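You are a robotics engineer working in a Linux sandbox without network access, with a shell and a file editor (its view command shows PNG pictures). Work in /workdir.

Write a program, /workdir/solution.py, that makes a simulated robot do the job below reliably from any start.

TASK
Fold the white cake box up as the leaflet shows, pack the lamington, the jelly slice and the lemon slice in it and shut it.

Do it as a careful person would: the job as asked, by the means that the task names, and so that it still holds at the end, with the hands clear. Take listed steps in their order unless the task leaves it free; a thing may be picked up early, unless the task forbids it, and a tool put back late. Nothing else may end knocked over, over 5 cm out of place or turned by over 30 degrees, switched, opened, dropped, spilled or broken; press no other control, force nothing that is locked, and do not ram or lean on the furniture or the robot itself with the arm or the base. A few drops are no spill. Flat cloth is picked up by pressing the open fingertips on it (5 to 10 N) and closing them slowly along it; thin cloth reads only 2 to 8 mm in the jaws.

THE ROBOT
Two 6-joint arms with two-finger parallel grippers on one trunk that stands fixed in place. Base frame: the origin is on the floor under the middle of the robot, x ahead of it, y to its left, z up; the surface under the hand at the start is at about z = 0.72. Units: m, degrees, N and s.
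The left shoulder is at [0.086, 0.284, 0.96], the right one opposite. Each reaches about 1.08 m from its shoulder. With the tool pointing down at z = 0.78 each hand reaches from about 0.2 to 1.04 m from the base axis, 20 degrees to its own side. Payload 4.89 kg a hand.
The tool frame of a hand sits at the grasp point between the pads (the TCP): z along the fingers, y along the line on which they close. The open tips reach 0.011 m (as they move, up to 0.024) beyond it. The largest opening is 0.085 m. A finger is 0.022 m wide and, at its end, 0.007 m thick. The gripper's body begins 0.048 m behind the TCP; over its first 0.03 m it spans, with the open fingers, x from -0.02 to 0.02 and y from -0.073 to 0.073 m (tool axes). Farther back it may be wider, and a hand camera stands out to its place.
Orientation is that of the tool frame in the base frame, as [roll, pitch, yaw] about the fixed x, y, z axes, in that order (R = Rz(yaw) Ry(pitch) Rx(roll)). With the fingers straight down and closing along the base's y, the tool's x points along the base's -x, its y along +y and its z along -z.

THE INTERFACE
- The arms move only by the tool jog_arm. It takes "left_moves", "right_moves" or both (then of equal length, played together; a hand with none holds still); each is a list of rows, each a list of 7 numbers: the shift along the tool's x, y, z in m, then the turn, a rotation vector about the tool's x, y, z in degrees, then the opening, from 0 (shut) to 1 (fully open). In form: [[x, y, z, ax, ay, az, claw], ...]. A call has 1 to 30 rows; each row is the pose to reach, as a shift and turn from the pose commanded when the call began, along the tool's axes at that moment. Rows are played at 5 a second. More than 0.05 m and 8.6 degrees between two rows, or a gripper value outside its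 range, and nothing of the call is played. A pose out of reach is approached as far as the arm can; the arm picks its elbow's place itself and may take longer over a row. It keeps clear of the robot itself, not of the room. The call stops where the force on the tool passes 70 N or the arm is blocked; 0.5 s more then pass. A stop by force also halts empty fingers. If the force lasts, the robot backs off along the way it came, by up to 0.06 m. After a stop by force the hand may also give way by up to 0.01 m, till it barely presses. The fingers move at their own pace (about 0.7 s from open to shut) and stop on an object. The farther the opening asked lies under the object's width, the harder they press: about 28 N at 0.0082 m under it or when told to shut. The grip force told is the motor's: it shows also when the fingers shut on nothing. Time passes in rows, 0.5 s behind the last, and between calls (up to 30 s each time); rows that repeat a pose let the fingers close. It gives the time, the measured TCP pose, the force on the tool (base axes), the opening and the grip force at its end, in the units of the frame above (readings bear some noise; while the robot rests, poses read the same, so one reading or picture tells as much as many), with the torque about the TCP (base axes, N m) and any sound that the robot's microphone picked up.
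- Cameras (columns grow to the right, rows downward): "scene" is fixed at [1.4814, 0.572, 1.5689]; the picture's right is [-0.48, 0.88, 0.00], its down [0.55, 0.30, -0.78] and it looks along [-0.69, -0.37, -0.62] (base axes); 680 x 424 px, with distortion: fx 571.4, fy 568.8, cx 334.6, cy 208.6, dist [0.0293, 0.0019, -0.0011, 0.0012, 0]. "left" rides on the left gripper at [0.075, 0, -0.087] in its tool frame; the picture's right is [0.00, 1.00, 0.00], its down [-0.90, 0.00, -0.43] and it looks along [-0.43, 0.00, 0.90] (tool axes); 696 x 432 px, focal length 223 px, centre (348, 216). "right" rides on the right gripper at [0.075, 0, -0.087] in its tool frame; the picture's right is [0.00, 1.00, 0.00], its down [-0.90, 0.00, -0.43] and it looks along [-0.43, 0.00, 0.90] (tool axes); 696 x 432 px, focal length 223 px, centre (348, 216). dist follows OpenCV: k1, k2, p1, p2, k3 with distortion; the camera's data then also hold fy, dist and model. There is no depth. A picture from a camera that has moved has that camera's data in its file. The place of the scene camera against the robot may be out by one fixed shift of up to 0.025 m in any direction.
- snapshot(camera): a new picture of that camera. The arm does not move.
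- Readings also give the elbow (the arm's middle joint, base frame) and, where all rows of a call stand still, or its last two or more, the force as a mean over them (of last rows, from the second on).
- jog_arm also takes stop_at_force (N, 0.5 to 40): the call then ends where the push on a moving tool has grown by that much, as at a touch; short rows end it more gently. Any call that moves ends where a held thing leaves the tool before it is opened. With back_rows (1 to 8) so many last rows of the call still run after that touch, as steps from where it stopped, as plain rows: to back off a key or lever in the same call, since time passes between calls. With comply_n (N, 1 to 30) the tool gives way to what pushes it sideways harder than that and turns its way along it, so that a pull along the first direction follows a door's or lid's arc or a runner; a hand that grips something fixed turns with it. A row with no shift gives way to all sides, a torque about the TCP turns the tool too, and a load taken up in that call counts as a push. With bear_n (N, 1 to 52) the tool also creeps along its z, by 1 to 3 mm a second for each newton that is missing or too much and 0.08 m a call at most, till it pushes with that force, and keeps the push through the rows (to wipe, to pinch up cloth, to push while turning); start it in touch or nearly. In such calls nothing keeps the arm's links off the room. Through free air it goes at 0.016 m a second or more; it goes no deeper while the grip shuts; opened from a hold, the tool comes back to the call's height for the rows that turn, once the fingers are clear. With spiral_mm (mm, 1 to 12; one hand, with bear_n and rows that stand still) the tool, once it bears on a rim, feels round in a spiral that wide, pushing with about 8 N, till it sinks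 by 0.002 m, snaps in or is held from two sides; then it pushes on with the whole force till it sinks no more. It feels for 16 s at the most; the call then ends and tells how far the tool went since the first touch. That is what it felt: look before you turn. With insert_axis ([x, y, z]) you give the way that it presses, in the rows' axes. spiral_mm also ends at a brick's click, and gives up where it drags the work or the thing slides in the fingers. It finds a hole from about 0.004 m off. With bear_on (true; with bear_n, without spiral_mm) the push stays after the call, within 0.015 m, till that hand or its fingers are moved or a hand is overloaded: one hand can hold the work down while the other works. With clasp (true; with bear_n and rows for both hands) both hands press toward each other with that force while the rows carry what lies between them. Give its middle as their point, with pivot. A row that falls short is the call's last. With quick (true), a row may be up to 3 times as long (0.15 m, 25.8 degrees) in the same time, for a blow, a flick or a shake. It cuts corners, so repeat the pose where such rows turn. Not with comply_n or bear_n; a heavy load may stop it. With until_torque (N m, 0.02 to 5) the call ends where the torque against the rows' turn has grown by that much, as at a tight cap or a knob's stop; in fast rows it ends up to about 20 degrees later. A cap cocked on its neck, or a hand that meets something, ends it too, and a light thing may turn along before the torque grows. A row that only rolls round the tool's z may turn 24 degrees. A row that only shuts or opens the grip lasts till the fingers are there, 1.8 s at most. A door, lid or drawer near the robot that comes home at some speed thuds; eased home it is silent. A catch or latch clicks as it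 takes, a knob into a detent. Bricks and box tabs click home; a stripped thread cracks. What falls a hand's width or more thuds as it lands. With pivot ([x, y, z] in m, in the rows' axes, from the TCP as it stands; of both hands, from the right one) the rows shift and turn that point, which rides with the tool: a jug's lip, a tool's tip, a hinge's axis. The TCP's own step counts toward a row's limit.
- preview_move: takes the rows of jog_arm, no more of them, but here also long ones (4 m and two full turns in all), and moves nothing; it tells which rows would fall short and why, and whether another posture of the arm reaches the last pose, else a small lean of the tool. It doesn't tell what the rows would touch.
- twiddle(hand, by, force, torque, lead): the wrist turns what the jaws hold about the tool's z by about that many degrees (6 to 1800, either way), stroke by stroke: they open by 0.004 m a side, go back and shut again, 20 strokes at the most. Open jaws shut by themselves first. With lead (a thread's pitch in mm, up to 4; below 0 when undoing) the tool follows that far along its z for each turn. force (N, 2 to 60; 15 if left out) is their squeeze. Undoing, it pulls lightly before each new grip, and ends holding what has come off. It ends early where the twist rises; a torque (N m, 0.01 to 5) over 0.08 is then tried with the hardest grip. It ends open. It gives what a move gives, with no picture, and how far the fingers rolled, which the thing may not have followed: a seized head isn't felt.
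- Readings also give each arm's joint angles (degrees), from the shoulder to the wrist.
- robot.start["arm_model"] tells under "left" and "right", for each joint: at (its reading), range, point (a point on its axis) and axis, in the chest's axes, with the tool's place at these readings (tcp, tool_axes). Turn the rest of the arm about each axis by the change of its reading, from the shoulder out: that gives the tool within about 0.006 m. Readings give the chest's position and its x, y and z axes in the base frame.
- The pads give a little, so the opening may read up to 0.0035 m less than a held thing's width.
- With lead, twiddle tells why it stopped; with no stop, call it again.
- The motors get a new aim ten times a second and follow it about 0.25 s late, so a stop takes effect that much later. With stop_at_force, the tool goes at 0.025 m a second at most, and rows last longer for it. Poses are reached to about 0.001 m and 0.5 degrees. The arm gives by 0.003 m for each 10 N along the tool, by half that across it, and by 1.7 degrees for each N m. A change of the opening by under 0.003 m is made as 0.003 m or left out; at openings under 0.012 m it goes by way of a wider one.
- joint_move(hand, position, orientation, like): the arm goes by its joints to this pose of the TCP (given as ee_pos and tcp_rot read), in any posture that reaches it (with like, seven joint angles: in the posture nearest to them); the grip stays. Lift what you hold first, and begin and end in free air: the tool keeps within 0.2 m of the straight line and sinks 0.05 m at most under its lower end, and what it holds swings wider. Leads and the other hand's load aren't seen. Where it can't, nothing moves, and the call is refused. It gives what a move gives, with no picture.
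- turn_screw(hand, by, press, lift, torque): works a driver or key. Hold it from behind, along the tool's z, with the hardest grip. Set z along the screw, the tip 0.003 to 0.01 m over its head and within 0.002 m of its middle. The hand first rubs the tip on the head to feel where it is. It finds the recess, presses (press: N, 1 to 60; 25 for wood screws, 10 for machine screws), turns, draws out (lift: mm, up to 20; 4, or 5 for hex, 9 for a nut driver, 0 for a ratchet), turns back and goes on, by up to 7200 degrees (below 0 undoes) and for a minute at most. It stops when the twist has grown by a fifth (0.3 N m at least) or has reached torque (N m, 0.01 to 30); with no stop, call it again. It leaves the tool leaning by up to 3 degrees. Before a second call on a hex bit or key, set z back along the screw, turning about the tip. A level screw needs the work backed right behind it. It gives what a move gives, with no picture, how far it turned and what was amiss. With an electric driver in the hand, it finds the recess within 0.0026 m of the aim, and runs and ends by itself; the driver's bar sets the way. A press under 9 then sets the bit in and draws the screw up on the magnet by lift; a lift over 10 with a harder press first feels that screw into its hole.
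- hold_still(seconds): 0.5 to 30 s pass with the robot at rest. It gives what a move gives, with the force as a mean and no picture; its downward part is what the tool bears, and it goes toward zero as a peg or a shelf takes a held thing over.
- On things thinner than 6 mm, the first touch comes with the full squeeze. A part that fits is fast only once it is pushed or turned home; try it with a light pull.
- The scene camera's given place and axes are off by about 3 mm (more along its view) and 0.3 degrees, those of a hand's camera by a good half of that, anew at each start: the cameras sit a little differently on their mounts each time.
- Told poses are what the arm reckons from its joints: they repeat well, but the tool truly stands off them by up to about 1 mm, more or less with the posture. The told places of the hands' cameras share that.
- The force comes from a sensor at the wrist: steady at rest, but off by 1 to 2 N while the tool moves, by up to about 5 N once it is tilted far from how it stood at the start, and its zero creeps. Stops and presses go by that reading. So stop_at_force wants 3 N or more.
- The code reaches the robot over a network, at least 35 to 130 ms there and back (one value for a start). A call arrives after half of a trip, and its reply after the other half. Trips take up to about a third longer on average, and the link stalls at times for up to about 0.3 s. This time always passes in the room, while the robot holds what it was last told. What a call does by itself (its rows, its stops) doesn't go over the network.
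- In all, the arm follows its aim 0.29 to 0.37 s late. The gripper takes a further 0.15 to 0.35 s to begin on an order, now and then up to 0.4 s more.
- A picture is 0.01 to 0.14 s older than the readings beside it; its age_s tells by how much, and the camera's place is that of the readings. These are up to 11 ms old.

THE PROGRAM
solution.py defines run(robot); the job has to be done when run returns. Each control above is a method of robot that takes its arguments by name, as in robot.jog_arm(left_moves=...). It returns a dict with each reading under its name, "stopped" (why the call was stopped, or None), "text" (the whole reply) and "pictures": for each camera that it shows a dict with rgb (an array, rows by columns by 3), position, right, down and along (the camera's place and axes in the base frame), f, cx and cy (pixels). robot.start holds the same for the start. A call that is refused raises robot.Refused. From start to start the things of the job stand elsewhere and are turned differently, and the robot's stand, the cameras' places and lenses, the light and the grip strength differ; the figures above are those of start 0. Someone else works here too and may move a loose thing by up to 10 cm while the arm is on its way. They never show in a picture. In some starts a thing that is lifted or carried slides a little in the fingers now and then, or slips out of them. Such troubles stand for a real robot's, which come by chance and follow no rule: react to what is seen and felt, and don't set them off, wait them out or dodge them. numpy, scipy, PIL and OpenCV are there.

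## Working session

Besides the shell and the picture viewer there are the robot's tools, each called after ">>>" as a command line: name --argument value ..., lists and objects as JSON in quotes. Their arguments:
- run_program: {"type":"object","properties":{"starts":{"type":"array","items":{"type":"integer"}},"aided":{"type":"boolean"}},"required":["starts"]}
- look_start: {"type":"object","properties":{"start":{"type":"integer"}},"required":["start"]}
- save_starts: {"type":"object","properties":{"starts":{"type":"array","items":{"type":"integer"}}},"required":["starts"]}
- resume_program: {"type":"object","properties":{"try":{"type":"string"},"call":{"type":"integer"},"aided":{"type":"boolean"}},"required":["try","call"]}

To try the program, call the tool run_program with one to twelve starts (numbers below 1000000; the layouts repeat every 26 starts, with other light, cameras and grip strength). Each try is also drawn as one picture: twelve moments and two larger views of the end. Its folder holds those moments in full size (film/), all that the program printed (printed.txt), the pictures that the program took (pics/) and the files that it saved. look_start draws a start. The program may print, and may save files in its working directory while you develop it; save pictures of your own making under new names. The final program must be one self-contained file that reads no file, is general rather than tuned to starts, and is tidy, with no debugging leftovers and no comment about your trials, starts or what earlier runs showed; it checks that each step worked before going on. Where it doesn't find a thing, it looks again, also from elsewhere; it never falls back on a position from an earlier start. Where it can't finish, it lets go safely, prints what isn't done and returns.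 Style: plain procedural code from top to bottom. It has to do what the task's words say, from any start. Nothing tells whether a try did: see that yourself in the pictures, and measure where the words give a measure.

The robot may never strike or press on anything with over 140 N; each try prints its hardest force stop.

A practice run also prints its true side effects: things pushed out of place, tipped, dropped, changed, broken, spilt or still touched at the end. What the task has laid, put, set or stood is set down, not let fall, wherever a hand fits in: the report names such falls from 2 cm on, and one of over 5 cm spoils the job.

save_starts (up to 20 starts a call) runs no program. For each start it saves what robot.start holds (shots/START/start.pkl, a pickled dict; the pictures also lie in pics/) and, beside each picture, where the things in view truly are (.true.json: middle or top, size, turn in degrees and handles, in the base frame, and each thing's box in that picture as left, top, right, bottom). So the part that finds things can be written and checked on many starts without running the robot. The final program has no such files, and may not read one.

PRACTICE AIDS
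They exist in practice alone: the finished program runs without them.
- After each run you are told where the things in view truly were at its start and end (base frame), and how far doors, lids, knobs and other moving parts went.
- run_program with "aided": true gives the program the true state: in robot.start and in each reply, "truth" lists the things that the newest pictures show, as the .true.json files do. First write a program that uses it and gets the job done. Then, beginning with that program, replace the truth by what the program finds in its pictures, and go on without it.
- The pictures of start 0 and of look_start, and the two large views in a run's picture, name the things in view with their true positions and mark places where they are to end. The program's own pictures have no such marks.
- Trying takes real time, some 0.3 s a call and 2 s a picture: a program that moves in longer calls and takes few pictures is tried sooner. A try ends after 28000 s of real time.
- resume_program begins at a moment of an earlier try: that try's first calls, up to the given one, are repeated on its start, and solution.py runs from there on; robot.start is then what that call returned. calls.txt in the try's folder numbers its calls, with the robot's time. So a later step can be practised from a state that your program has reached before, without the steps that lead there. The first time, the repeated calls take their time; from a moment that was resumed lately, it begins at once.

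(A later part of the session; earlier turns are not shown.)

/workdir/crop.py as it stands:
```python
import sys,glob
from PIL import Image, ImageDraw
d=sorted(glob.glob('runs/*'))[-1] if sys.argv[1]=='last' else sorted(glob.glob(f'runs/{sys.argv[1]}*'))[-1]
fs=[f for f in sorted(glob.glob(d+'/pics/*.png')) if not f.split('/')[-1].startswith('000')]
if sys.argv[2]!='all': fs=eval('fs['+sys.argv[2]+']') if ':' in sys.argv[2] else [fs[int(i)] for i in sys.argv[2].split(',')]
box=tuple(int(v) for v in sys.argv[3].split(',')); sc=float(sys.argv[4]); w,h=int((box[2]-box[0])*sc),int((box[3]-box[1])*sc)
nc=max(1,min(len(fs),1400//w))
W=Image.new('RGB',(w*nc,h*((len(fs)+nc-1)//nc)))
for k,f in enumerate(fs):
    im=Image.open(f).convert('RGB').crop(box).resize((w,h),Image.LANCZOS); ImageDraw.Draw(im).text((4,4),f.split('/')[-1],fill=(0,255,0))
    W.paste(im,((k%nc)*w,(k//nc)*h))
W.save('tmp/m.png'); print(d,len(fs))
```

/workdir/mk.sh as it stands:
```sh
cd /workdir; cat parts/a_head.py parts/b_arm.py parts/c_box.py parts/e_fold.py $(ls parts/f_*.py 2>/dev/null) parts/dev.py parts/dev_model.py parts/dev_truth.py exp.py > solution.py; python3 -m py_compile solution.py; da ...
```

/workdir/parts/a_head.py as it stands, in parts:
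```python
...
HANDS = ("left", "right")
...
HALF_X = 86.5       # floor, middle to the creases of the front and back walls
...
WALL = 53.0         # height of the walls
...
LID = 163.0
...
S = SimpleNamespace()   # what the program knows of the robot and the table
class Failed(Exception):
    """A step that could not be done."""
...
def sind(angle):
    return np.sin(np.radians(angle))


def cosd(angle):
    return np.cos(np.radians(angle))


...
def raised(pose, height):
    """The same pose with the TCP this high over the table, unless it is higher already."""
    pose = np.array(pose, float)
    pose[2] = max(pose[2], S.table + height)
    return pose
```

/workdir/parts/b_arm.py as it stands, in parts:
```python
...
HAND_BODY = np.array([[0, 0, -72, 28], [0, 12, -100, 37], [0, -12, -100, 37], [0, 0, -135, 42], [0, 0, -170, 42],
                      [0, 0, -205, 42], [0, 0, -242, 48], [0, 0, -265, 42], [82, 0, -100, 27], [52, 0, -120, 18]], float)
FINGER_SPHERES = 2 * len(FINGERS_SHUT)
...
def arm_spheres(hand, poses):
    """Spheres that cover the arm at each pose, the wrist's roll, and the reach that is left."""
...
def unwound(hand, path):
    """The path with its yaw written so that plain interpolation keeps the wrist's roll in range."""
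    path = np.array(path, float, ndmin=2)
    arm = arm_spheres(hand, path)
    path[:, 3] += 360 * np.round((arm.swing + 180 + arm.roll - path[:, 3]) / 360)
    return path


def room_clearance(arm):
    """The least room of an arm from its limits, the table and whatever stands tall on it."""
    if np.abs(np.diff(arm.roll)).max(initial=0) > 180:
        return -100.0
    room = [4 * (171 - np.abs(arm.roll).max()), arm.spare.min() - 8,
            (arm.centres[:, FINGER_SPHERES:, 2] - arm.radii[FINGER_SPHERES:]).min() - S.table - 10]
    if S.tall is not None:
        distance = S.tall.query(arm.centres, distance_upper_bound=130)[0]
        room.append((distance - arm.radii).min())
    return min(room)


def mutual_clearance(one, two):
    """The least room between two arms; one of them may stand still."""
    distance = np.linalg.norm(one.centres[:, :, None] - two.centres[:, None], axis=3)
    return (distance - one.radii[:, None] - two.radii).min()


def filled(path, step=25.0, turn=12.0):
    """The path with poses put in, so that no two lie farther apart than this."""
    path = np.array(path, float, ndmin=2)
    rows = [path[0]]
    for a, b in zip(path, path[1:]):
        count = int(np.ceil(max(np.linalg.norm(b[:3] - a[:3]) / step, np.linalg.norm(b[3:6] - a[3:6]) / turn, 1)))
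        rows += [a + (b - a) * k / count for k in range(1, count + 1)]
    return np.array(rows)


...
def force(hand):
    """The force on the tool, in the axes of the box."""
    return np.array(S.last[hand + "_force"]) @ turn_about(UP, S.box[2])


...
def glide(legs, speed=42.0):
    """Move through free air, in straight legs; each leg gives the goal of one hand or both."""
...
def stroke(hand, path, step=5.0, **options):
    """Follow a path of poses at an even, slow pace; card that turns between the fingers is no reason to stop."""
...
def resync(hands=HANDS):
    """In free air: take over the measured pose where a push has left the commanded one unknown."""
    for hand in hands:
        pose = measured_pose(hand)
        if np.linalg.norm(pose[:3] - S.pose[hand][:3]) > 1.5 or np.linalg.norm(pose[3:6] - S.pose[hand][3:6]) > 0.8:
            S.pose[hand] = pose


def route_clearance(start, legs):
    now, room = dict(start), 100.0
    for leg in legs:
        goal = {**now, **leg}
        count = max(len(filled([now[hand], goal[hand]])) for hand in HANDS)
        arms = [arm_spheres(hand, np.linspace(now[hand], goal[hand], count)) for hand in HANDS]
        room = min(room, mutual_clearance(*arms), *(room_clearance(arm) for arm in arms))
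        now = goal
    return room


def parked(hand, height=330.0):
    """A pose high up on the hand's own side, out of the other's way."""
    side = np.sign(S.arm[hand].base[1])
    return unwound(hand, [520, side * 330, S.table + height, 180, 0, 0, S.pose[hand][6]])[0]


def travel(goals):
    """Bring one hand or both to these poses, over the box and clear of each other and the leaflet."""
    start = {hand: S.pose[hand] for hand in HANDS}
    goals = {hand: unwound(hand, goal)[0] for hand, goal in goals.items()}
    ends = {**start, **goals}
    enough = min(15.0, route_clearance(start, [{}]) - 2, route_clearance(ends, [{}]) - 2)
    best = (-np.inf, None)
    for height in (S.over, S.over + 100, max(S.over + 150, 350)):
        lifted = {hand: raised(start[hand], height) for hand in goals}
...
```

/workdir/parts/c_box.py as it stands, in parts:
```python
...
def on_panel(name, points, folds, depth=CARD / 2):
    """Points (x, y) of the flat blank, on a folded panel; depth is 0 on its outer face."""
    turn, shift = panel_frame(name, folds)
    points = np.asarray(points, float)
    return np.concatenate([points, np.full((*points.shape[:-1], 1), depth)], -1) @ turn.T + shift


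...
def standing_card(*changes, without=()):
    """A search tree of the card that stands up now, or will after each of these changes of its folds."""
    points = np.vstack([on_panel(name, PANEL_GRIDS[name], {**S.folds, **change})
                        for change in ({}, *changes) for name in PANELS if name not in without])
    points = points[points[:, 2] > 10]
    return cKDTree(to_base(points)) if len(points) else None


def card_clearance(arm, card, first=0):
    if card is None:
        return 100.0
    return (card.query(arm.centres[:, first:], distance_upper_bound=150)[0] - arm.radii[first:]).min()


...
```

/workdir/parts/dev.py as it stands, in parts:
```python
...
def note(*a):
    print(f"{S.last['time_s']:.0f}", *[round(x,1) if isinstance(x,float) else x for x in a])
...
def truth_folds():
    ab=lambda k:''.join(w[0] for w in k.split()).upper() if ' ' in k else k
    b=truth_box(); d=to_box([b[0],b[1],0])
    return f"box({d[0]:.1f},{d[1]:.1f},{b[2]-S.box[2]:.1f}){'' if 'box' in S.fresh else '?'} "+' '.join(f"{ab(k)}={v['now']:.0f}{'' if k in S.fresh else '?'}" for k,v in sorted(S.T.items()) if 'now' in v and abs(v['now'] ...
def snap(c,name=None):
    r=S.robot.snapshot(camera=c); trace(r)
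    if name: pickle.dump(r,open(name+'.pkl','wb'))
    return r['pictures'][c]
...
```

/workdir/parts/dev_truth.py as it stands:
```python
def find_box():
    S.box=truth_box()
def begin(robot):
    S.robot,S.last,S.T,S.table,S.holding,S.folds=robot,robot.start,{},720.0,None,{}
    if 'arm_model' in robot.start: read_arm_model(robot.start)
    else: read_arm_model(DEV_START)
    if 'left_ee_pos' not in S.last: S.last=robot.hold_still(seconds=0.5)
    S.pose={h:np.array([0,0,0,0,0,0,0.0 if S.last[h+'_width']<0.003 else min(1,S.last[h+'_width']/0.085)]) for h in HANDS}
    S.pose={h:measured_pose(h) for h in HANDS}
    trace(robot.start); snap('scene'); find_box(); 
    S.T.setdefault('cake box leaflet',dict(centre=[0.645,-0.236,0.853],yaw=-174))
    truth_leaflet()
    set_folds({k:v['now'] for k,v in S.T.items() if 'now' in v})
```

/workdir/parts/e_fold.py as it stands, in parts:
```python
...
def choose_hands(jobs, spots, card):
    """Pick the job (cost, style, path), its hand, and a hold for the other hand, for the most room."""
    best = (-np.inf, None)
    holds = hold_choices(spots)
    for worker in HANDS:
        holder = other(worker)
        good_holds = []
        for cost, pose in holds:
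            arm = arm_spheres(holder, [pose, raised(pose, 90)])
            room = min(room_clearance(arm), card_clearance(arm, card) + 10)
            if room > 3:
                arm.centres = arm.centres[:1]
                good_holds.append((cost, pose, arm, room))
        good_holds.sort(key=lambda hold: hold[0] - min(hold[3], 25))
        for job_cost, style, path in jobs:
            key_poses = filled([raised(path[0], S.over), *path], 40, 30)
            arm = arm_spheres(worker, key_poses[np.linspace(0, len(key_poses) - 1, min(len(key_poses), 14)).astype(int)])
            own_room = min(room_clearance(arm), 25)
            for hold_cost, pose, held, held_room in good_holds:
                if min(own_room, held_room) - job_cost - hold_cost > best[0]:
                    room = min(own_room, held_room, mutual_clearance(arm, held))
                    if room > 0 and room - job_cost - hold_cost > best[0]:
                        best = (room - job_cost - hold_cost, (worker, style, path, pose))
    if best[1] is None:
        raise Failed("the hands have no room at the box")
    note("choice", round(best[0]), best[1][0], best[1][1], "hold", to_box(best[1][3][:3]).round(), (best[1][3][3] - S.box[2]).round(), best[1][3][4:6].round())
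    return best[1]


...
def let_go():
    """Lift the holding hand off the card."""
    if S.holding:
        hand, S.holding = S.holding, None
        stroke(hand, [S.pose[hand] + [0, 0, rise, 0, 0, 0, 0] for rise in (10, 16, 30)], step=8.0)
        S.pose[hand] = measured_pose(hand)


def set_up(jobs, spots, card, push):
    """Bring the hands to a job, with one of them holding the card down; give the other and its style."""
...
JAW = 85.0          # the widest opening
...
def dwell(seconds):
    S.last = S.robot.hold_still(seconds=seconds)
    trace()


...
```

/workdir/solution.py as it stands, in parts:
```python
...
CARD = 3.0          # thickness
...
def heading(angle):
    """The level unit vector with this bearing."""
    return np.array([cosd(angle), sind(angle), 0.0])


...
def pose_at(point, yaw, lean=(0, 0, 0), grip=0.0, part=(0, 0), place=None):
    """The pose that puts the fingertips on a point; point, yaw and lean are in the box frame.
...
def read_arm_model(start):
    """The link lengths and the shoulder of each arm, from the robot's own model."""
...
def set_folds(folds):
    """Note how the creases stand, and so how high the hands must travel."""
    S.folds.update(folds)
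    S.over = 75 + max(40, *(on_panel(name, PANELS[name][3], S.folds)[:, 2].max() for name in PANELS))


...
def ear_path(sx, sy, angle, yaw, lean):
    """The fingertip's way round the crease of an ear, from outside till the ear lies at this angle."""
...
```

>>> resume_program --try "025_start0" --call 204 --aided true

```text
start 0: the program crashed; ended at 440 s after 3 calls; force stops 1, the hardest at 83 N; side effects: none; picture: runs/027_start0/film.png
truly, at the start (base frame, m): white cake box middle [0.63, 0.129, 0.721], turned 111.0 degrees; lamington middle [0.946, 0.124, 0.743], turned 146.0 degrees; white cake box inside top [0.628, 0.129, 0.723], turned 111.0 degrees; jelly slice middle [0.9, 0.065, 0.742], turned 139.0 degrees; lemon slice middle [0.854, 0.006, 0.742], turned 144.0 degrees; cake box leaflet middle [0.645, -0.236, 0.853], turned -174.0 degrees; white cake box right front ear middle [0.697, 0.27, 0.721], turned to -0.0 degrees (shut 90.0, open 0.0); white cake box right side middle [0.592, 0.231, 0.721], turned to -0.0 degrees (shut 90.0, open 0.0); white cake box left back ear middle [0.563, -0.011, 0.721], turned to 0.0 degrees (shut 90.0, open 0.0); white cake box left lid wing middle [0.454, -0.041, 0.721], turned to 0.0 degrees (shut 90.0, open 0.0); white cake box right back ear middle [0.487, 0.191, 0.721], turned to 0.0 degrees (shut 90.0, open 0.0); white cake box left side middle [0.668, 0.028, 0.721], turned to -0.0 degrees (shut 90.0, open 0.0); white cake box lid middle [0.423, 0.051, 0.721], turned to 0.0 degrees (shut 90.0, open 0.0); white cake box front wall middle [0.736, 0.169, 0.721], turned to -0.0 degrees (shut 90.0, open 0.0); white cake box back wall middle [0.524, 0.089, 0.721], turned to -0.0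 degrees (shut 90.0, open 0.0); white cake box wall top middle [0.764, 0.18, 0.721], turned to -0.0 degrees (shut 90.0, open 0.0)
truly, at the end (base frame, m): white cake box middle [0.638, 0.132, 0.722], turned 110.0 degrees; lamington middle [0.946, 0.124, 0.743], turned 146.0 degrees; white cake box inside top [0.636, 0.131, 0.723], turned 110.0 degrees; jelly slice middle [0.9, 0.065, 0.742], turned 139.0 degrees; lemon slice middle [0.854, 0.006, 0.742], turned 144.0 degrees; white cake box right back ear middle [0.532, 0.15, 0.748], turned to 71.2 degrees (shut 90.0, open 0.0); white cake box left back ear middle [0.571, 0.049, 0.748], turned to 72.9 degrees (shut 90.0, open 0.0); white cake box back wall middle [0.532, 0.092, 0.722], turned to -0.0 degrees (shut 90.0, open 0.0); white cake box right lid wing middle [0.401, 0.125, 0.742], turned to 91.9 degrees (shut 90.0, open 0.0); white cake box right side middle [0.609, 0.208, 0.748], turned to 89.5 degrees (shut 90.0, open 0.0); white cake box left lid wing middle [0.454, -0.019, 0.742], turned to 91.3 degrees (shut 90.0, open 0.0); white cake box lid middle [0.431, 0.054, 0.721], turned to 0.0 degrees (shut 90.0, open 0.0); white cake box left side middle [0.666, 0.055, 0.748], turned to 89.4 degrees (shut 90.0, open 0.0); white cake box lid flap middle [0.346, 0.023, 0.742], turned to 65.5 degrees (shut 90.0, open 0.0); white cake box wall top middle [0.716, 0.161, 0.775], turned to 82.1 degrees (shut 90.0, open 0.0); white cake box inner wall middle [0.712, 0.16, 0.749], turned to 97.1 degrees (shut 90.0, open 0.0)
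truly, parts that move: white cake box right front ear turns from 90 (shut) to 0 (open) degrees: -0 at the start, -0 to -0 on the way, -0 at the end; white cake box right side turns from 90 (shut) to 0 (open) degrees: -0 at the start, -0 to 89.5 on the way, 89.5 at the end; white cake box left back ear turns from 90 (shut) to 0 (open) degrees: 0 at the start, 0 to 72.9 on the way, 72.9 at the end; white cake box left lid wing turns from 90 (shut) to 0 (open) degrees: 0 at the start, 0 to 91.3 on the way, 91.3 at the end; white cake box right back ear turns from 90 (shut) to 0 (open) degrees: 0 at the start, 0 to 71.2 on the way, 71.2 at the end; white cake box left side turns from 90 (shut) to 0 (open) degrees: -0 at the start, -0 to 89.4 on the way, 89.4 at the end; white cake box lid turns from 90 (shut) to 0 (open) degrees: 0 at the start, 0 to 0 on the way, 0 at the end; white cake box front wall turns from 90 (shut) to 0 (open) degrees: -0 at the start, -0 to -0 on the way, -0 at the end
   >> ['taken']
432 choice 19 left (90, 4) hold [  0. -40.  29.] 270.0 [  4. -11.]
   >> ['stopped in row 9 (left hand): the force on the tool passed its limit at 83 N (the readings are from after the stop) (hand on the other arm); the commanded pose ']
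Traceback (most recent call last):
  File "solution.py", line 805, in run
    for sy in (1,-1): fold_ear(-1,sy)
                      ~~~~~~~~^^^^^^^
  File "solution.py", line 698, in fold_ear
    hand, style = set_up(jobs, spots, standing_card({name: 90}), 25)
                  ~~~~~~^^^^^^^^^^^^^^^^^^^^^^^^^^^^^^^^^^^^^^^^^^^^
  File "solution.py", line 523, in set_up
    travel({holder: hold + [0, 0, 20, 0, 0, 0, 0], worker: raised(path[0], S.over)})
    ~~~~~~^^^^^^^^^^^^^^^^^^^^^^^^^^^^^^^^^^^^^^^^^^^^^^^^^^^^^^^^^^^^^^^^^^^^^^^^^^
  File "solution.py", line 368, in travel
    glide(best[1])
    ~~~~~^^^^^^^^^
  File "solution.py", line 297, in glide
    raise Failed("a hand was stopped on its way: " + S.last["stopped"])
<run_path>.Failed: a hand was stopped on its way: stopped in row 9 (left hand): the force on the tool passed its limit at 83 N (the readings are from after the stop) (hand on the other arm); the commanded pose is now the measured one
```

```bash
cd /workdir && tail -5 runs/027_start0/calls.txt; ls runs/027_start0/film runs/027_start0; python3 - <<'E'
from PIL import Image
import glob
fs=sorted(glob.glob('/workdir/runs/027_start0/film/*'))
print(fs[-3:])
ims=[Image.open(f).convert('RGB') for f in fs[-2:]]
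W=Image.new('RGB',(sum(i.width for i in ims),max(i.height for i in ims))); x=0
for i in ims: W.paste(i,(x,0)); x+=i.width
W.save('/workdir/tmp/m.png'); print(W.size)
E
```

```text
203 431.5 s jog_arm
204 431.6 s snapshot
205 431.6 s snapshot
206 437.4 s jog_arm
207 439.6 s jog_arm
runs/027_start0:
calls.txt
film
film.png
pics
printed.txt
solution.py

runs/027_start0/film:
00_432s.png
01_432s.png
02_432s.png
03_432s.png
04_432s.png
05_432s.png
06_432s.png
07_432s.png
08_432s.png
09_432s.png
10_440s.png
11_440s.png
['/workdir/runs/027_start0/film/09_432s.png', '/workdir/runs/027_start0/film/10_440s.png', '/workdir/runs/027_start0/film/11_440s.png']
(1280, 400)
```

View /workdir/runs/027_start0/film.png

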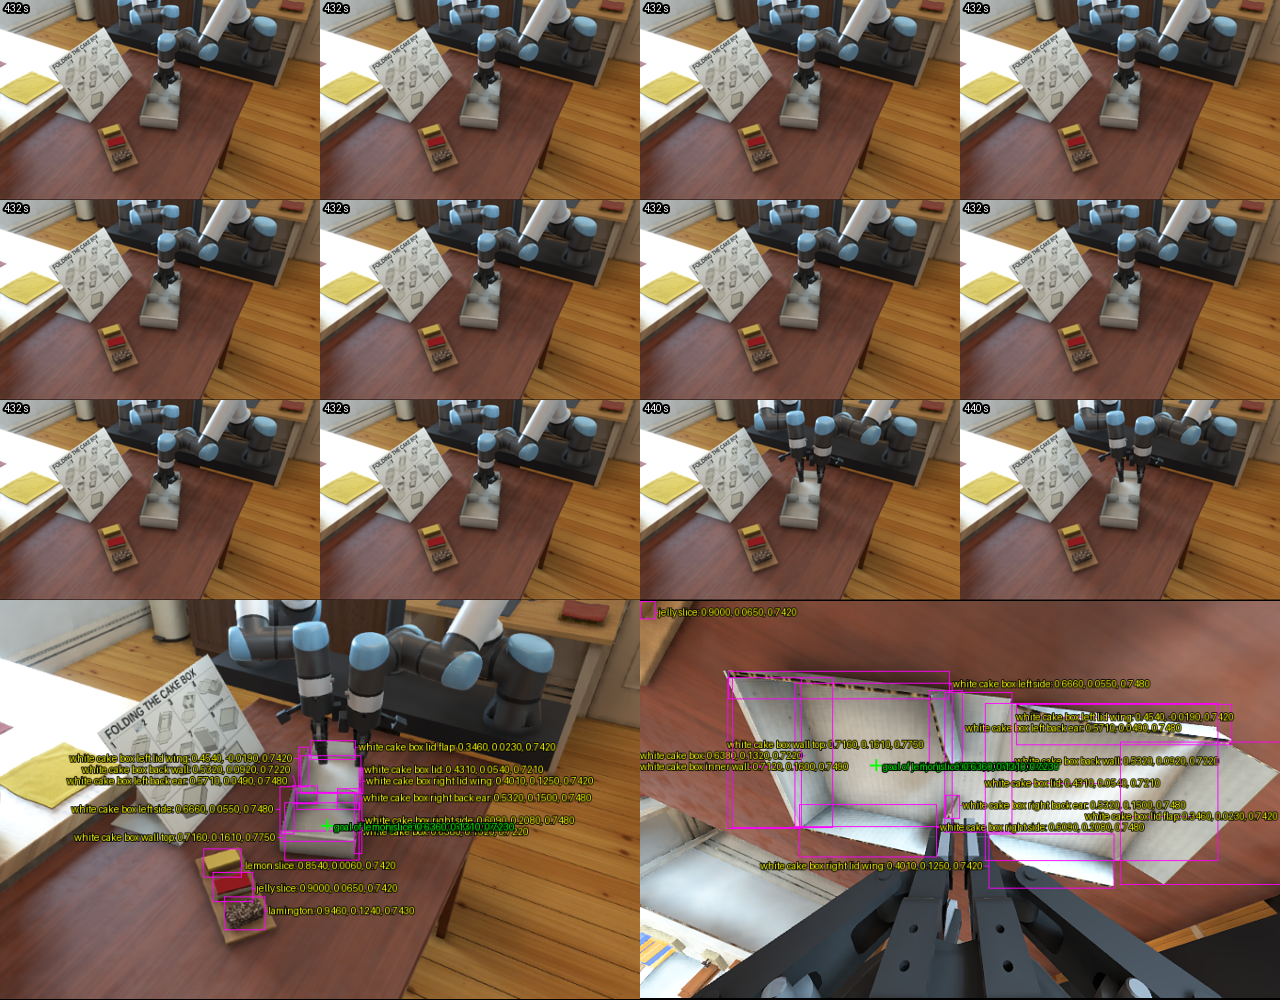

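```bash
cd /workdir && python3 - <<'E'
s=open('parts/b_arm.py').read()
old=s[s.index("def room_clearance("):s.index("def filled(")]
new='''def room_clearance(arm):
    """At each pose, the room of an arm from its limits, the table and whatever stands tall on it."""
    room = [4 * (171 - np.abs(arm.roll)), arm.spare - 8,
            (arm.centres[:, FINGER_SPHERES:, 2] - arm.radii[FINGER_SPHERES:]).min(1) - S.table - 10,
            np.where(np.abs(np.diff(arm.roll, prepend=arm.roll[0])) > 180, -100.0, 100.0)]
    if S.tall is not None:
        room.append((S.tall.query(arm.centres, distance_upper_bound=130)[0] - arm.radii).min(1))
    return np.min(room, 0)


def mutual_clearance(one, two):
    """At each pose, the room between two arms; one of them may stand still."""
    distance = np.linalg.norm(one.centres[:, :, None] - two.centres[:, None], axis=3)
    return (distance - one.radii[:, None] - two.radii).min((1, 2))


'''
s=s.replace(old,new)
old=s[s.index("def route_clearance("):s.index("def parked(")]
new='''def route_dip(start, legs, margin=25.0):
    """How much tighter than the margin a route gets, apart from leaving a tight start or nearing a tight end."""
    now, poses = dict(start), {hand: [] for hand in HANDS}
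    for leg in legs:
        goal = {**now, **leg}
        count = 1 + max(len(filled([now[hand], goal[hand]])) for hand in HANDS)
        for hand in HANDS:
            poses[hand] += list(np.linspace(now[hand], goal[hand], count))
        now = goal
    arms = [arm_spheres(hand, np.array(poses[hand])) for hand in HANDS]
    room = np.minimum([mutual_clearance(*arms), *(room_clearance(arm) for arm in arms)], margin)
    level = np.minimum(np.maximum.accumulate(room, 1), np.maximum.accumulate(room[:, ::-1], 1)[:, ::-1])
    return (level - room).max()


'''
s=s.replace(old,new)
old=s[s.index("def travel("):]
new='''def routes(start, goals):
    """Ways to these goals, the simple ones first; a hand without a goal stays where it is."""
    for height in (S.over, S.over + 100, max(S.over + 150, 380)):
        lifted = {hand: raised(start[hand], height) for hand in goals}
        above = {hand: raised(goals[hand], height) for hand in goals}
        aside = {hand: parked(hand, max(height, 330)) for hand in goals}
        yield [lifted, above, goals]
        if len(goals) == 1:
            yield [lifted, aside, above, goals]
            continue
        for a, b in (HANDS, HANDS[::-1]):
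            yield [lifted, {a: above[a]}, {b: above[b]}, goals]
            yield [lifted, {a: aside[a]}, {b: above[b]}, {a: above[a]}, goals]
        yield [lifted, aside, above, goals]
        for (a, b), (c, d) in itertools.product((HANDS, HANDS[::-1]), repeat=2):
            yield [{a: lifted[a]}, {a: aside[a]}, {b: lifted[b]}, {b: aside[b]},
                   {c: above[c]}, {c: goals[c]}, {d: above[d]}, {d: goals[d]}]


def travel(goals):
    """Bring one hand or both to these poses, over the box and clear of each other and the leaflet."""
    start = {hand: S.pose[hand] for hand in HANDS}
    best = (np.inf, None)
    for route in routes(start, {hand: unwound(hand, goal)[0] for hand, goal in goals.items()}):
        dip = route_dip(start, route)
        if dip < best[0]:
            best = (dip, route)
        if dip < 5:
            break
    note("travel dip", best[0], len(best[1]))
    if best[0] > 20:
        raise Failed("no free way for the hands")
    glide(best[1])
    resync(goals)
'''
s=s.replace(old,new)
open('parts/b_arm.py','w').write(s)
s=open('parts/e_fold.py').read()
s=s.replace("room = min(room_clearance(arm), card_clearance(arm, card) + 10)","room = min(room_clearance(arm).min(), card_clearance(arm, card) + 10)")
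s=s.replace("own_room = min(room_clearance(arm), 25)","own_room = min(room_clearance(arm).min(), 25)")
s=s.replace("mutual_clearance(arm, held))","mutual_clearance(arm, held).min())")
open('parts/e_fold.py','w').write(s)
E
sh mk.sh
```

```text
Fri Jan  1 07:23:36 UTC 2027
```

>>> resume_program --try "025_start0" --call 204 --aided true

```text
start 0: the program crashed; ended at 440 s after 3 calls; force stops 1, the hardest at 89 N; side effects: none; picture: runs/028_start0/film.png
truly, at the start (base frame, m): white cake box middle [0.63, 0.129, 0.721], turned 111.0 degrees; lamington middle [0.946, 0.124, 0.743], turned 146.0 degrees; white cake box inside top [0.628, 0.129, 0.723], turned 111.0 degrees; jelly slice middle [0.9, 0.065, 0.742], turned 139.0 degrees; lemon slice middle [0.854, 0.006, 0.742], turned 144.0 degrees; cake box leaflet middle [0.645, -0.236, 0.853], turned -174.0 degrees; white cake box right front ear middle [0.697, 0.27, 0.721], turned to -0.0 degrees (shut 90.0, open 0.0); white cake box right side middle [0.592, 0.231, 0.721], turned to -0.0 degrees (shut 90.0, open 0.0); white cake box left back ear middle [0.563, -0.011, 0.721], turned to 0.0 degrees (shut 90.0, open 0.0); white cake box left lid wing middle [0.454, -0.041, 0.721], turned to 0.0 degrees (shut 90.0, open 0.0); white cake box right back ear middle [0.487, 0.191, 0.721], turned to 0.0 degrees (shut 90.0, open 0.0); white cake box left side middle [0.668, 0.028, 0.721], turned to -0.0 degrees (shut 90.0, open 0.0); white cake box lid middle [0.423, 0.051, 0.721], turned to 0.0 degrees (shut 90.0, open 0.0); white cake box front wall middle [0.736, 0.169, 0.721], turned to -0.0 degrees (shut 90.0, open 0.0); white cake box back wall middle [0.524, 0.089, 0.721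], turned to -0.0 degrees (shut 90.0, open 0.0); white cake box wall top middle [0.764, 0.18, 0.721], turned to -0.0 degrees (shut 90.0, open 0.0)
truly, at the end (base frame, m): white cake box middle [0.638, 0.132, 0.722], turned 110.0 degrees; lamington middle [0.946, 0.124, 0.743], turned 146.0 degrees; white cake box inside top [0.636, 0.131, 0.723], turned 110.0 degrees; jelly slice middle [0.9, 0.065, 0.742], turned 139.0 degrees; lemon slice middle [0.854, 0.006, 0.742], turned 144.0 degrees; white cake box right back ear middle [0.532, 0.15, 0.748], turned to 71.2 degrees (shut 90.0, open 0.0); white cake box left back ear middle [0.571, 0.049, 0.748], turned to 72.9 degrees (shut 90.0, open 0.0); white cake box back wall middle [0.532, 0.092, 0.722], turned to -0.0 degrees (shut 90.0, open 0.0); white cake box right lid wing middle [0.401, 0.125, 0.742], turned to 91.9 degrees (shut 90.0, open 0.0); white cake box right side middle [0.609, 0.208, 0.748], turned to 89.5 degrees (shut 90.0, open 0.0); white cake box left lid wing middle [0.454, -0.019, 0.742], turned to 91.3 degrees (shut 90.0, open 0.0); white cake box lid middle [0.431, 0.054, 0.721], turned to 0.0 degrees (shut 90.0, open 0.0); white cake box left side middle [0.666, 0.055, 0.748], turned to 89.4 degrees (shut 90.0, open 0.0); white cake box lid flap middle [0.346, 0.023, 0.742], turned to 65.5 degrees (shut 90.0, open 0.0); white cake box wall top middle [0.716, 0.161, 0.775], turned to 82.1 degrees (shut 90.0, open 0.0); white cake box inner wall middle [0.712, 0.16, 0.749], turned to 97.1 degrees (shut 90.0, open 0.0)
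truly, parts that move: white cake box right front ear turns from 90 (shut) to 0 (open) degrees: -0 at the start, -0 to -0 on the way, -0 at the end; white cake box right side turns from 90 (shut) to 0 (open) degrees: -0 at the start, -0 to 89.5 on the way, 89.5 at the end; white cake box left back ear turns from 90 (shut) to 0 (open) degrees: 0 at the start, 0 to 72.9 on the way, 72.9 at the end; white cake box left lid wing turns from 90 (shut) to 0 (open) degrees: 0 at the start, 0 to 91.3 on the way, 91.3 at the end; white cake box right back ear turns from 90 (shut) to 0 (open) degrees: 0 at the start, 0 to 71.2 on the way, 71.2 at the end; white cake box left side turns from 90 (shut) to 0 (open) degrees: -0 at the start, -0 to 89.4 on the way, 89.4 at the end; white cake box lid turns from 90 (shut) to 0 (open) degrees: 0 at the start, 0 to 0 on the way, 0 at the end; white cake box front wall turns from 90 (shut) to 0 (open) degrees: -0 at the start, -0 to -0 on the way, -0 at the end
   >> ['taken']
432 choice 19 left (90, 4) hold [  0. -40.  29.] 270.0 [  4. -11.]
432 travel dip 0.0 4
   >> ['stopped in row 9 (left hand): the force on the tool passed its limit at 89 N (the readings are from after the stop) (hand on the other arm); the commanded pose ']
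Traceback (most recent call last):
  File "solution.py", line 810, in run
    for sy in (1,-1): fold_ear(-1,sy)
                      ~~~~~~~~^^^^^^^
  File "solution.py", line 703, in fold_ear
    hand, style = set_up(jobs, spots, standing_card({name: 90}), 25)
                  ~~~~~~^^^^^^^^^^^^^^^^^^^^^^^^^^^^^^^^^^^^^^^^^^^^
  File "solution.py", line 528, in set_up
    travel({holder: hold + [0, 0, 20, 0, 0, 0, 0], worker: raised(path[0], S.over)})
    ~~~~~~^^^^^^^^^^^^^^^^^^^^^^^^^^^^^^^^^^^^^^^^^^^^^^^^^^^^^^^^^^^^^^^^^^^^^^^^^^
  File "solution.py", line 373, in travel
    glide(best[1])
    ~~~~~^^^^^^^^^
  File "solution.py", line 295, in glide
    raise Failed("a hand was stopped on its way: " + S.last["stopped"])
<run_path>.Failed: a hand was stopped on its way: stopped in row 9 (left hand): the force on the tool passed its limit at 89 N (the readings are from after the stop) (hand on the other arm); the commanded pose is now the measured one
```

```bash
cd /workdir && cat > tmp/t1.py <<'E'
import sys; sys.path.insert(0,'/workdir')
import pickle, numpy as np
from solution import *
st=pickle.load(open('/workdir/shots/0/start.pkl','rb')); read_arm_model(st)
S.table=720.; S.box=(638,132,20.3); S.tall=None; S.folds={}
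set_folds({'right side':90,'left side':90,'left front ear':90,'right front ear':90,'front wall':90,'wall top':82,'inner wall':97,'left back ear':72,'right back ear':72,'left wing':91,'right wing':91,'flap':66})
path=ear_path(-1,1,157,90,4)
w=raised(path[0],S.over)
h=pose_at((0,-40,CARD+2.4),270,12*heading(270))
print(S.over,w,h)
for hh in (h, h+[0,0,20,0,0,0,0], raised(h,80), raised(h,S.over)):
    a,b=arm_spheres('left',unwound('left',w)),arm_spheres('right',unwound('right',hh))
    d=np.linalg.norm(a.centres[0][:,None]-b.centres[0][None],axis=2)-a.radii[:,None]-b.radii
    i,j=np.unravel_index(d.argmin(),d.shape); print(d.min(),i,j,a.centres[0,i],b.centres[0,j],a.roll,b.roll)
E
python3 tmp/t1.py; python3 - <<'E'
from PIL import Image
im=Image.open('/workdir/runs/028_start0/film/11_440s.png'); print(im.size)
im.crop((230,0,470,230)).resize((960,920),Image.LANCZOS).save('/workdir/tmp/m.png')
E
```

```text
130.44637708652846 [484.6 149.3 850.4 110.3  -3.9   1.1   0. ] [653.6  89.8 748.9 290.3   4.2 -11.3   0. ]
99.33551907657673 13 23 [475.5 151.9 985.1] [564.2 -12.  982.6] [-52.6] [83.1]
100.13519345130834 13 23 [475.5 151.9 985.1] [ 564.2  -12.  1002.6] [-52.6] [83.1]
101.52325591709436 14 23 [ 473.1  152.5 1020. ] [ 564.2  -12.  1033.7] [-52.6] [83.1]
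98.74536990730098 16 23 [ 468.3  153.9 1091.9] [ 564.2  -12.  1084.2] [-52.6] [83.1]
(640, 400)
```

View /workdir/tmp/m.png

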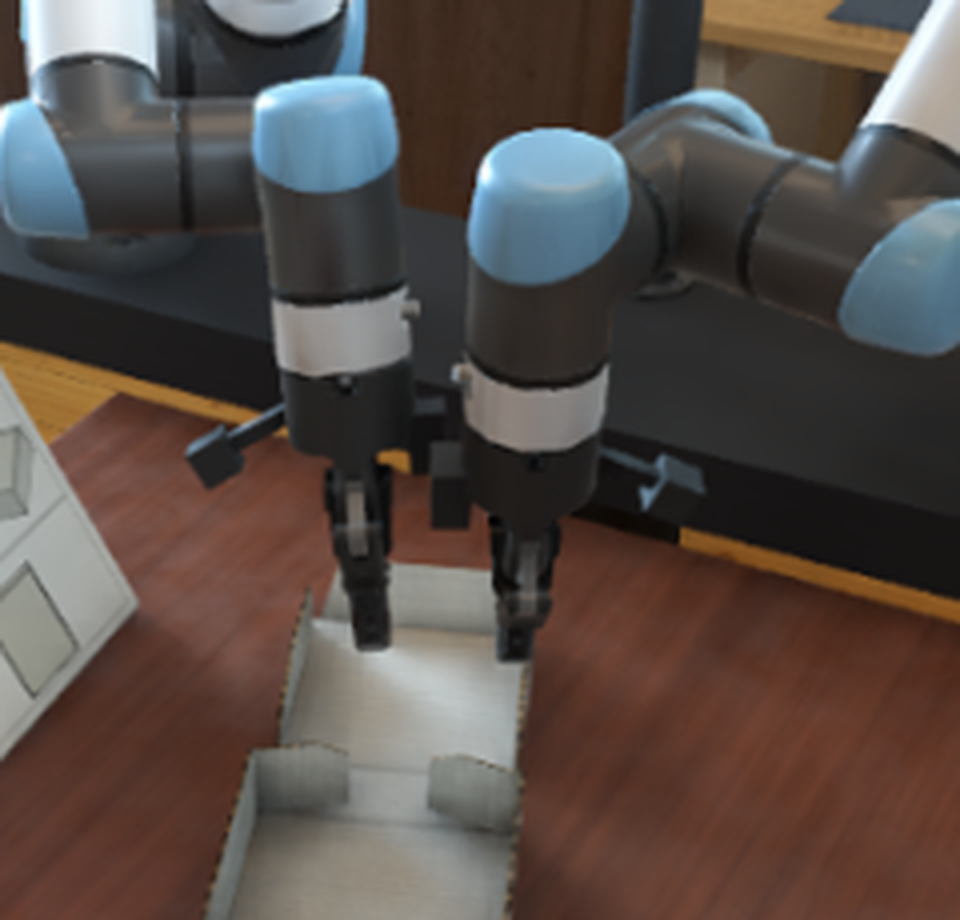

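```bash
cd /workdir && python3 - <<'E'
s=open('parts/b_arm.py').read()
s=s.replace("""[0, 0, -205, 42], [0, 0, -242, 48], [0, 0, -265, 42], [82, 0, -100, 27], [52, 0, -120, 18]], float)""","""[0, 0, -205, 42], [0, 0, -242, 48], [0, 0, -265, 42], [82, 0, -100, 27], [52, 0, -120, 18],
                      [-46, 0, -84, 27], [-46, 0, -116, 27], [-40, 0, -178, 14]], float)""")
open('parts/b_arm.py','w').write(s)
E
sh mk.sh
```

```text
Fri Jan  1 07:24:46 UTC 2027
```

>>> resume_program --try "025_start0" --call 204 --aided true

```text
start 0: the program ran to its end; ended at 538 s after 44 calls; force stops 0; side effects: none; picture: runs/029_start0/film.png
truly, at the start (base frame, m): white cake box middle [0.63, 0.129, 0.721], turned 111.0 degrees; lamington middle [0.946, 0.124, 0.743], turned 146.0 degrees; white cake box inside top [0.628, 0.129, 0.723], turned 111.0 degrees; jelly slice middle [0.9, 0.065, 0.742], turned 139.0 degrees; lemon slice middle [0.854, 0.006, 0.742], turned 144.0 degrees; cake box leaflet middle [0.645, -0.236, 0.853], turned -174.0 degrees; white cake box right front ear middle [0.697, 0.27, 0.721], turned to -0.0 degrees (shut 90.0, open 0.0); white cake box right side middle [0.592, 0.231, 0.721], turned to -0.0 degrees (shut 90.0, open 0.0); white cake box left back ear middle [0.563, -0.011, 0.721], turned to 0.0 degrees (shut 90.0, open 0.0); white cake box left lid wing middle [0.454, -0.041, 0.721], turned to 0.0 degrees (shut 90.0, open 0.0); white cake box right back ear middle [0.487, 0.191, 0.721], turned to 0.0 degrees (shut 90.0, open 0.0); white cake box left side middle [0.668, 0.028, 0.721], turned to -0.0 degrees (shut 90.0, open 0.0); white cake box lid middle [0.423, 0.051, 0.721], turned to 0.0 degrees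 (shut 90.0, open 0.0); white cake box front wall middle [0.736, 0.169, 0.721], turned to -0.0 degrees (shut 90.0, open 0.0); white cake box back wall middle [0.524, 0.089, 0.721], turned to -0.0 degrees (shut 90.0, open 0.0); white cake box wall top middle [0.764, 0.18, 0.721], turned to -0.0 degrees (shut 90.0, open 0.0)
truly, at the end (base frame, m): white cake box middle [0.64, 0.132, 0.722], turned 110.0 degrees; lamington middle [0.946, 0.124, 0.743], turned 146.0 degrees; white cake box inside top [0.639, 0.131, 0.723], turned 110.0 degrees; jelly slice middle [0.9, 0.065, 0.742], turned 139.0 degrees; lemon slice middle [0.854, 0.006, 0.742], turned 144.0 degrees; cake box leaflet middle [0.645, -0.236, 0.853], turned -174.0 degrees; white cake box right side middle [0.612, 0.208, 0.748], turned to 89.5 degrees (shut 90.0, open 0.0); white cake box right back ear middle [0.543, 0.151, 0.748], turned to 87.5 degrees (shut 90.0, open 0.0); white cake box right lid wing middle [0.409, 0.127, 0.761], turned to 91.9 degrees (shut 90.0, open 0.0); white cake box wall top middle [0.718, 0.161, 0.775], turned to 82.1 degrees (shut 90.0, open 0.0); white cake box inner wall middle [0.715, 0.16, 0.749], turned to 97.0 degrees (shut 90.0, open 0.0); white cake box front wall middle [0.722, 0.162, 0.748], turned to 89.5 degrees (shut 90.0, open 0.0); white cake box back wall middle [0.534, 0.092, 0.722], turned to -0.0 degrees (shut 90.0, open 0.0); white cake box left back ear middle [0.58, 0.053, 0.748], turned to 88.1 degrees (shut 90.0, open 0.0); white cake box lid middle [0.435, 0.055, 0.74], turned to 12.9 degrees (shut 90.0, open 0.0); white cake box left lid wing middle [0.463, -0.016, 0.761], turned to 91.2 degrees (shut 90.0, open 0.0)
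truly, parts that move: white cake box right front ear turns from 90 (shut) to 0 (open) degrees: -0 at the start, -0 to -0 on the way, -0 at the end; white cake box right side turns from 90 (shut) to 0 (open) degrees: -0 at the start, -0 to 89.5 on the way, 89.5 at the end; white cake box left back ear turns from 90 (shut) to 0 (open) degrees: 0 at the start, 0 to 153.2 on the way, 88.1 at the end; white cake box left lid wing turns from 90 (shut) to 0 (open) degrees: 0 at the start, 0 to 91.3 on the way, 91.2 at the end; white cake box right back ear turns from 90 (shut) to 0 (open) degrees: 0 at the start, 0 to 152.4 on the way, 87.5 at the end; white cake box left side turns from 90 (shut) to 0 (open) degrees: -0 at the start, -0 to 89.4 on the way, 89.4 at the end; white cake box lid turns from 90 (shut) to 0 (open) degrees: 0 at the start, 0 to 48.4 on the way, 12.9 at the end; white cake box front wall turns from 90 (shut) to 0 (open) degrees: -0 at the start, -0 to 89.5 on the way, 89.5 at the end
   >> ['taken']
432 choice 15 right (90, 12) hold [ 39. -30.  30.] 0.0 [21.  8.]
432 travel dip 1.8 3
458   ear [-0.8 -0.2  0.8] box(0.4,-0.1,0.1) flap=66? LBE=152 LW=92 RBE=73 RW=91
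464 left back ear box(0.4,-0.1,0.1) flap=66? LBE=88 LW=92 RBE=73 RW=91
464 choice 14 right (90, 12) hold [39. 30. 30.] 0.0 [21.  8.]
464 travel dip 0.0 3
486   ear [-0.8  0.8 -0.3] box(0.2,-0.1,-0.1) flap=66? LBE=88 LW=92 RBE=153 RW=91
492 right back ear box(0.3,-0.3,-0.1) flap=66? LBE=88 LW=92 RBE=88 RW=91
492 choice 13 right 90 hold [30.  9. 30.] 90.0 [-8. 21.]
492 travel dip 0.0 3
510   raise [-8.8 -0.7  2.2] box(0.2,0.3,-0.2) flap=66 LBE=88 LW=92 RBE=88 RW=91
513   raise [-7.6  0.6  0.6] box(1.7,-0.1,-0.1) flap=71 LBE=88 LW=92 lid=10 RBE=88 RW=91
516   raise [-2.8 -0.  -0.6] box(1.7,-0.1,-0.1) flap=69 LBE=88 LW=92 lid=28 RBE=88 RW=91
518   raise [-1.9  1.2  0.8] box(1.7,-0.1,-0.1) flap=69 LBE=88 LW=92 lid=48 RBE=88 RW=91
521   raise [-0.8  0.3  0.3] box(1.7,0.0,-0.1) flap=69? LBE=88 LW=92 lid=13 RBE=88 RW=91?
532 back wall box(1.6,-0.2,-0.2) flap=66 LBE=88 LW=92 lid=13 RBE=88 RW=91
532 travel dip 0.0 3
538 box(1.5,-0.1,-0.3) flap=66? LBE=88 LW=92 lid=13 RBE=88 RW=91
```

```bash
cd /workdir && python3 crop.py last -7: 200,50,480,290 1.65; tail -24 runs/029_start0/calls.txt | tr '\n' ';'
```

```text
runs/029_start0 7
225 491.6 s jog_arm;226 493.5 s jog_arm;227 499.3 s jog_arm;228 500.9 s jog_arm;229 502.2 s jog_arm;230 503.9 s jog_arm;231 505.3 s jog_arm;232 507.1 s jog_arm;233 510.1 s jog_arm;234 510.2 s snapshot;235 513.4 s jog_arm;236 513.5 s snapshot;237 515.7 s jog_arm;238 515.8 s snapshot;239 517.8 s jog_arm;240 517.9 s snapshot;241 521.1 s jog_arm;242 521.2 s snapshot;243 525.7 s hold_still;244 530.5 s jog_arm;245 532.2 s jog_arm;246 532.2 s snapshot;247 538.3 s jog_arm;248 538.3 s snapshot;
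```

View /workdir/tmp/m.png

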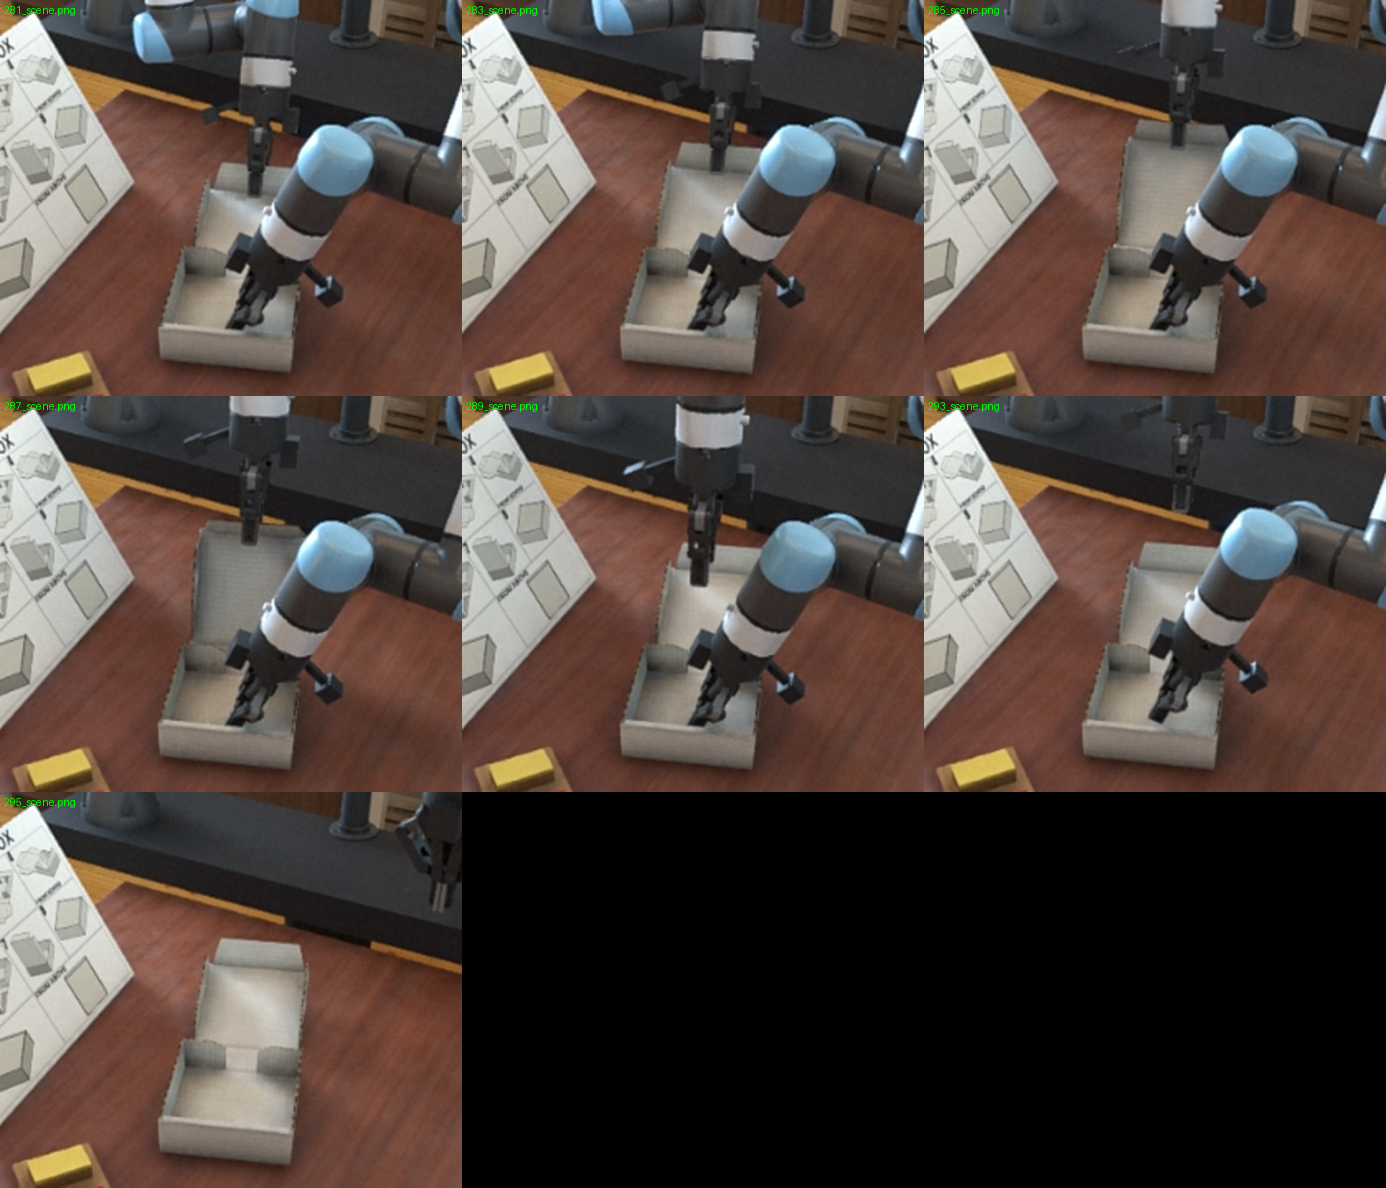

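```bash
cd /workdir && cat > parts/f_lid.py <<'E'


# ---------------------------------------------------------------- the lid

NOSE_X = -HALF_X - WALL - LID


def flap_grip(wall, lid, flap, yaw, gap=0.0, depth=18.0):
    """The pose that has the flap between the pads at these folds, with their ends this far from its crease."""
    point = on_panel("flap", (NOSE_X - depth, 0), {"back wall": wall, "lid": lid, "flap": flap})
    taut = 1.0 * np.array([-cosd(wall), 0, sind(wall)])
    return pose_at(point + taut, yaw, (wall + lid + flap - 90, 0, 0), gap / JAW)


def raising_path(yaw):
    flap = S.folds["flap"]
    return [flap_grip(wall, lid, flap - unbent, yaw) for wall, lid, unbent in
            ((0, 0, 0), (8, 2, 0), (18, 2, 0), (28, 2, 0), (38, 2, 0), (48, 2, 0), (58, 2, 4), (68, 2, 8), (79, 2, 13), (90, 3, 18))]


def raise_back_wall():
    """Take the flap and draw the lid and the back wall upright, so that the wall's crease is made."""
    def jobs():
        return [(0, yaw, raising_path(yaw)) for yaw in (90, -90)]

    card = standing_card({"back wall": 45}, {"back wall": 90, "lid": 8})
    hand, yaw = set_up(jobs, [(0, 30, 0), (0, 30, 30), (0, 30, -30), (1, 10, 0)], card, 25)
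    path = raising_path(yaw)
    glide([{hand: flap_grip(0, 0, S.folds["flap"], yaw, 28, 60)}])
    stroke(hand, [flap_grip(0, 0, S.folds["flap"], yaw, 28)], step=10.0)
    stroke(hand, [path[0]] * 4)
    note("  grip", S.last[hand + "_width"], force(hand))
    for part in (path[1:3], path[3:6], path[6:]):
        stroke(hand, part, step=12.0)
        snap("scene")
        note("  raise", force(hand), S.last[hand + "_width"] * 1000, truth_folds())
    dwell(4)
    stroke(hand, path[-2:4:-1], step=15.0)
    stroke(hand, [flap_grip(48, 2, S.folds["flap"], yaw, 40)] * 3)
    stroke(hand, [flap_grip(48, 2, S.folds["flap"], yaw, 40, 60)], step=12.0)
    let_go()
    set_folds({"back wall": 42})
    snap("scene")
    note("back wall", truth_folds())
E
cat > exp.py <<'E'
def run(robot):
    begin(robot); S.mute=('LFE','RFE','LS','RS','FW','WT','IW')
    set_folds({'right side':90,'left side':90,'left front ear':90,'right front ear':90,'front wall':90,'wall top':82,'inner wall':97,'left back ear':88,'right back ear':88,'left wing':91,'right wing':91,'flap':66})
    raise_back_wall()
    travel({h:parked(h) for h in HANDS}); snap('scene'); note(truth_folds())
E
sh mk.sh; sed -n 224,228p runs/029_start0/calls.txt
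```

```text
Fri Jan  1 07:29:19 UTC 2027
224 489.9 s jog_arm
225 491.6 s jog_arm
226 493.5 s jog_arm
227 499.3 s jog_arm
228 500.9 s jog_arm
```

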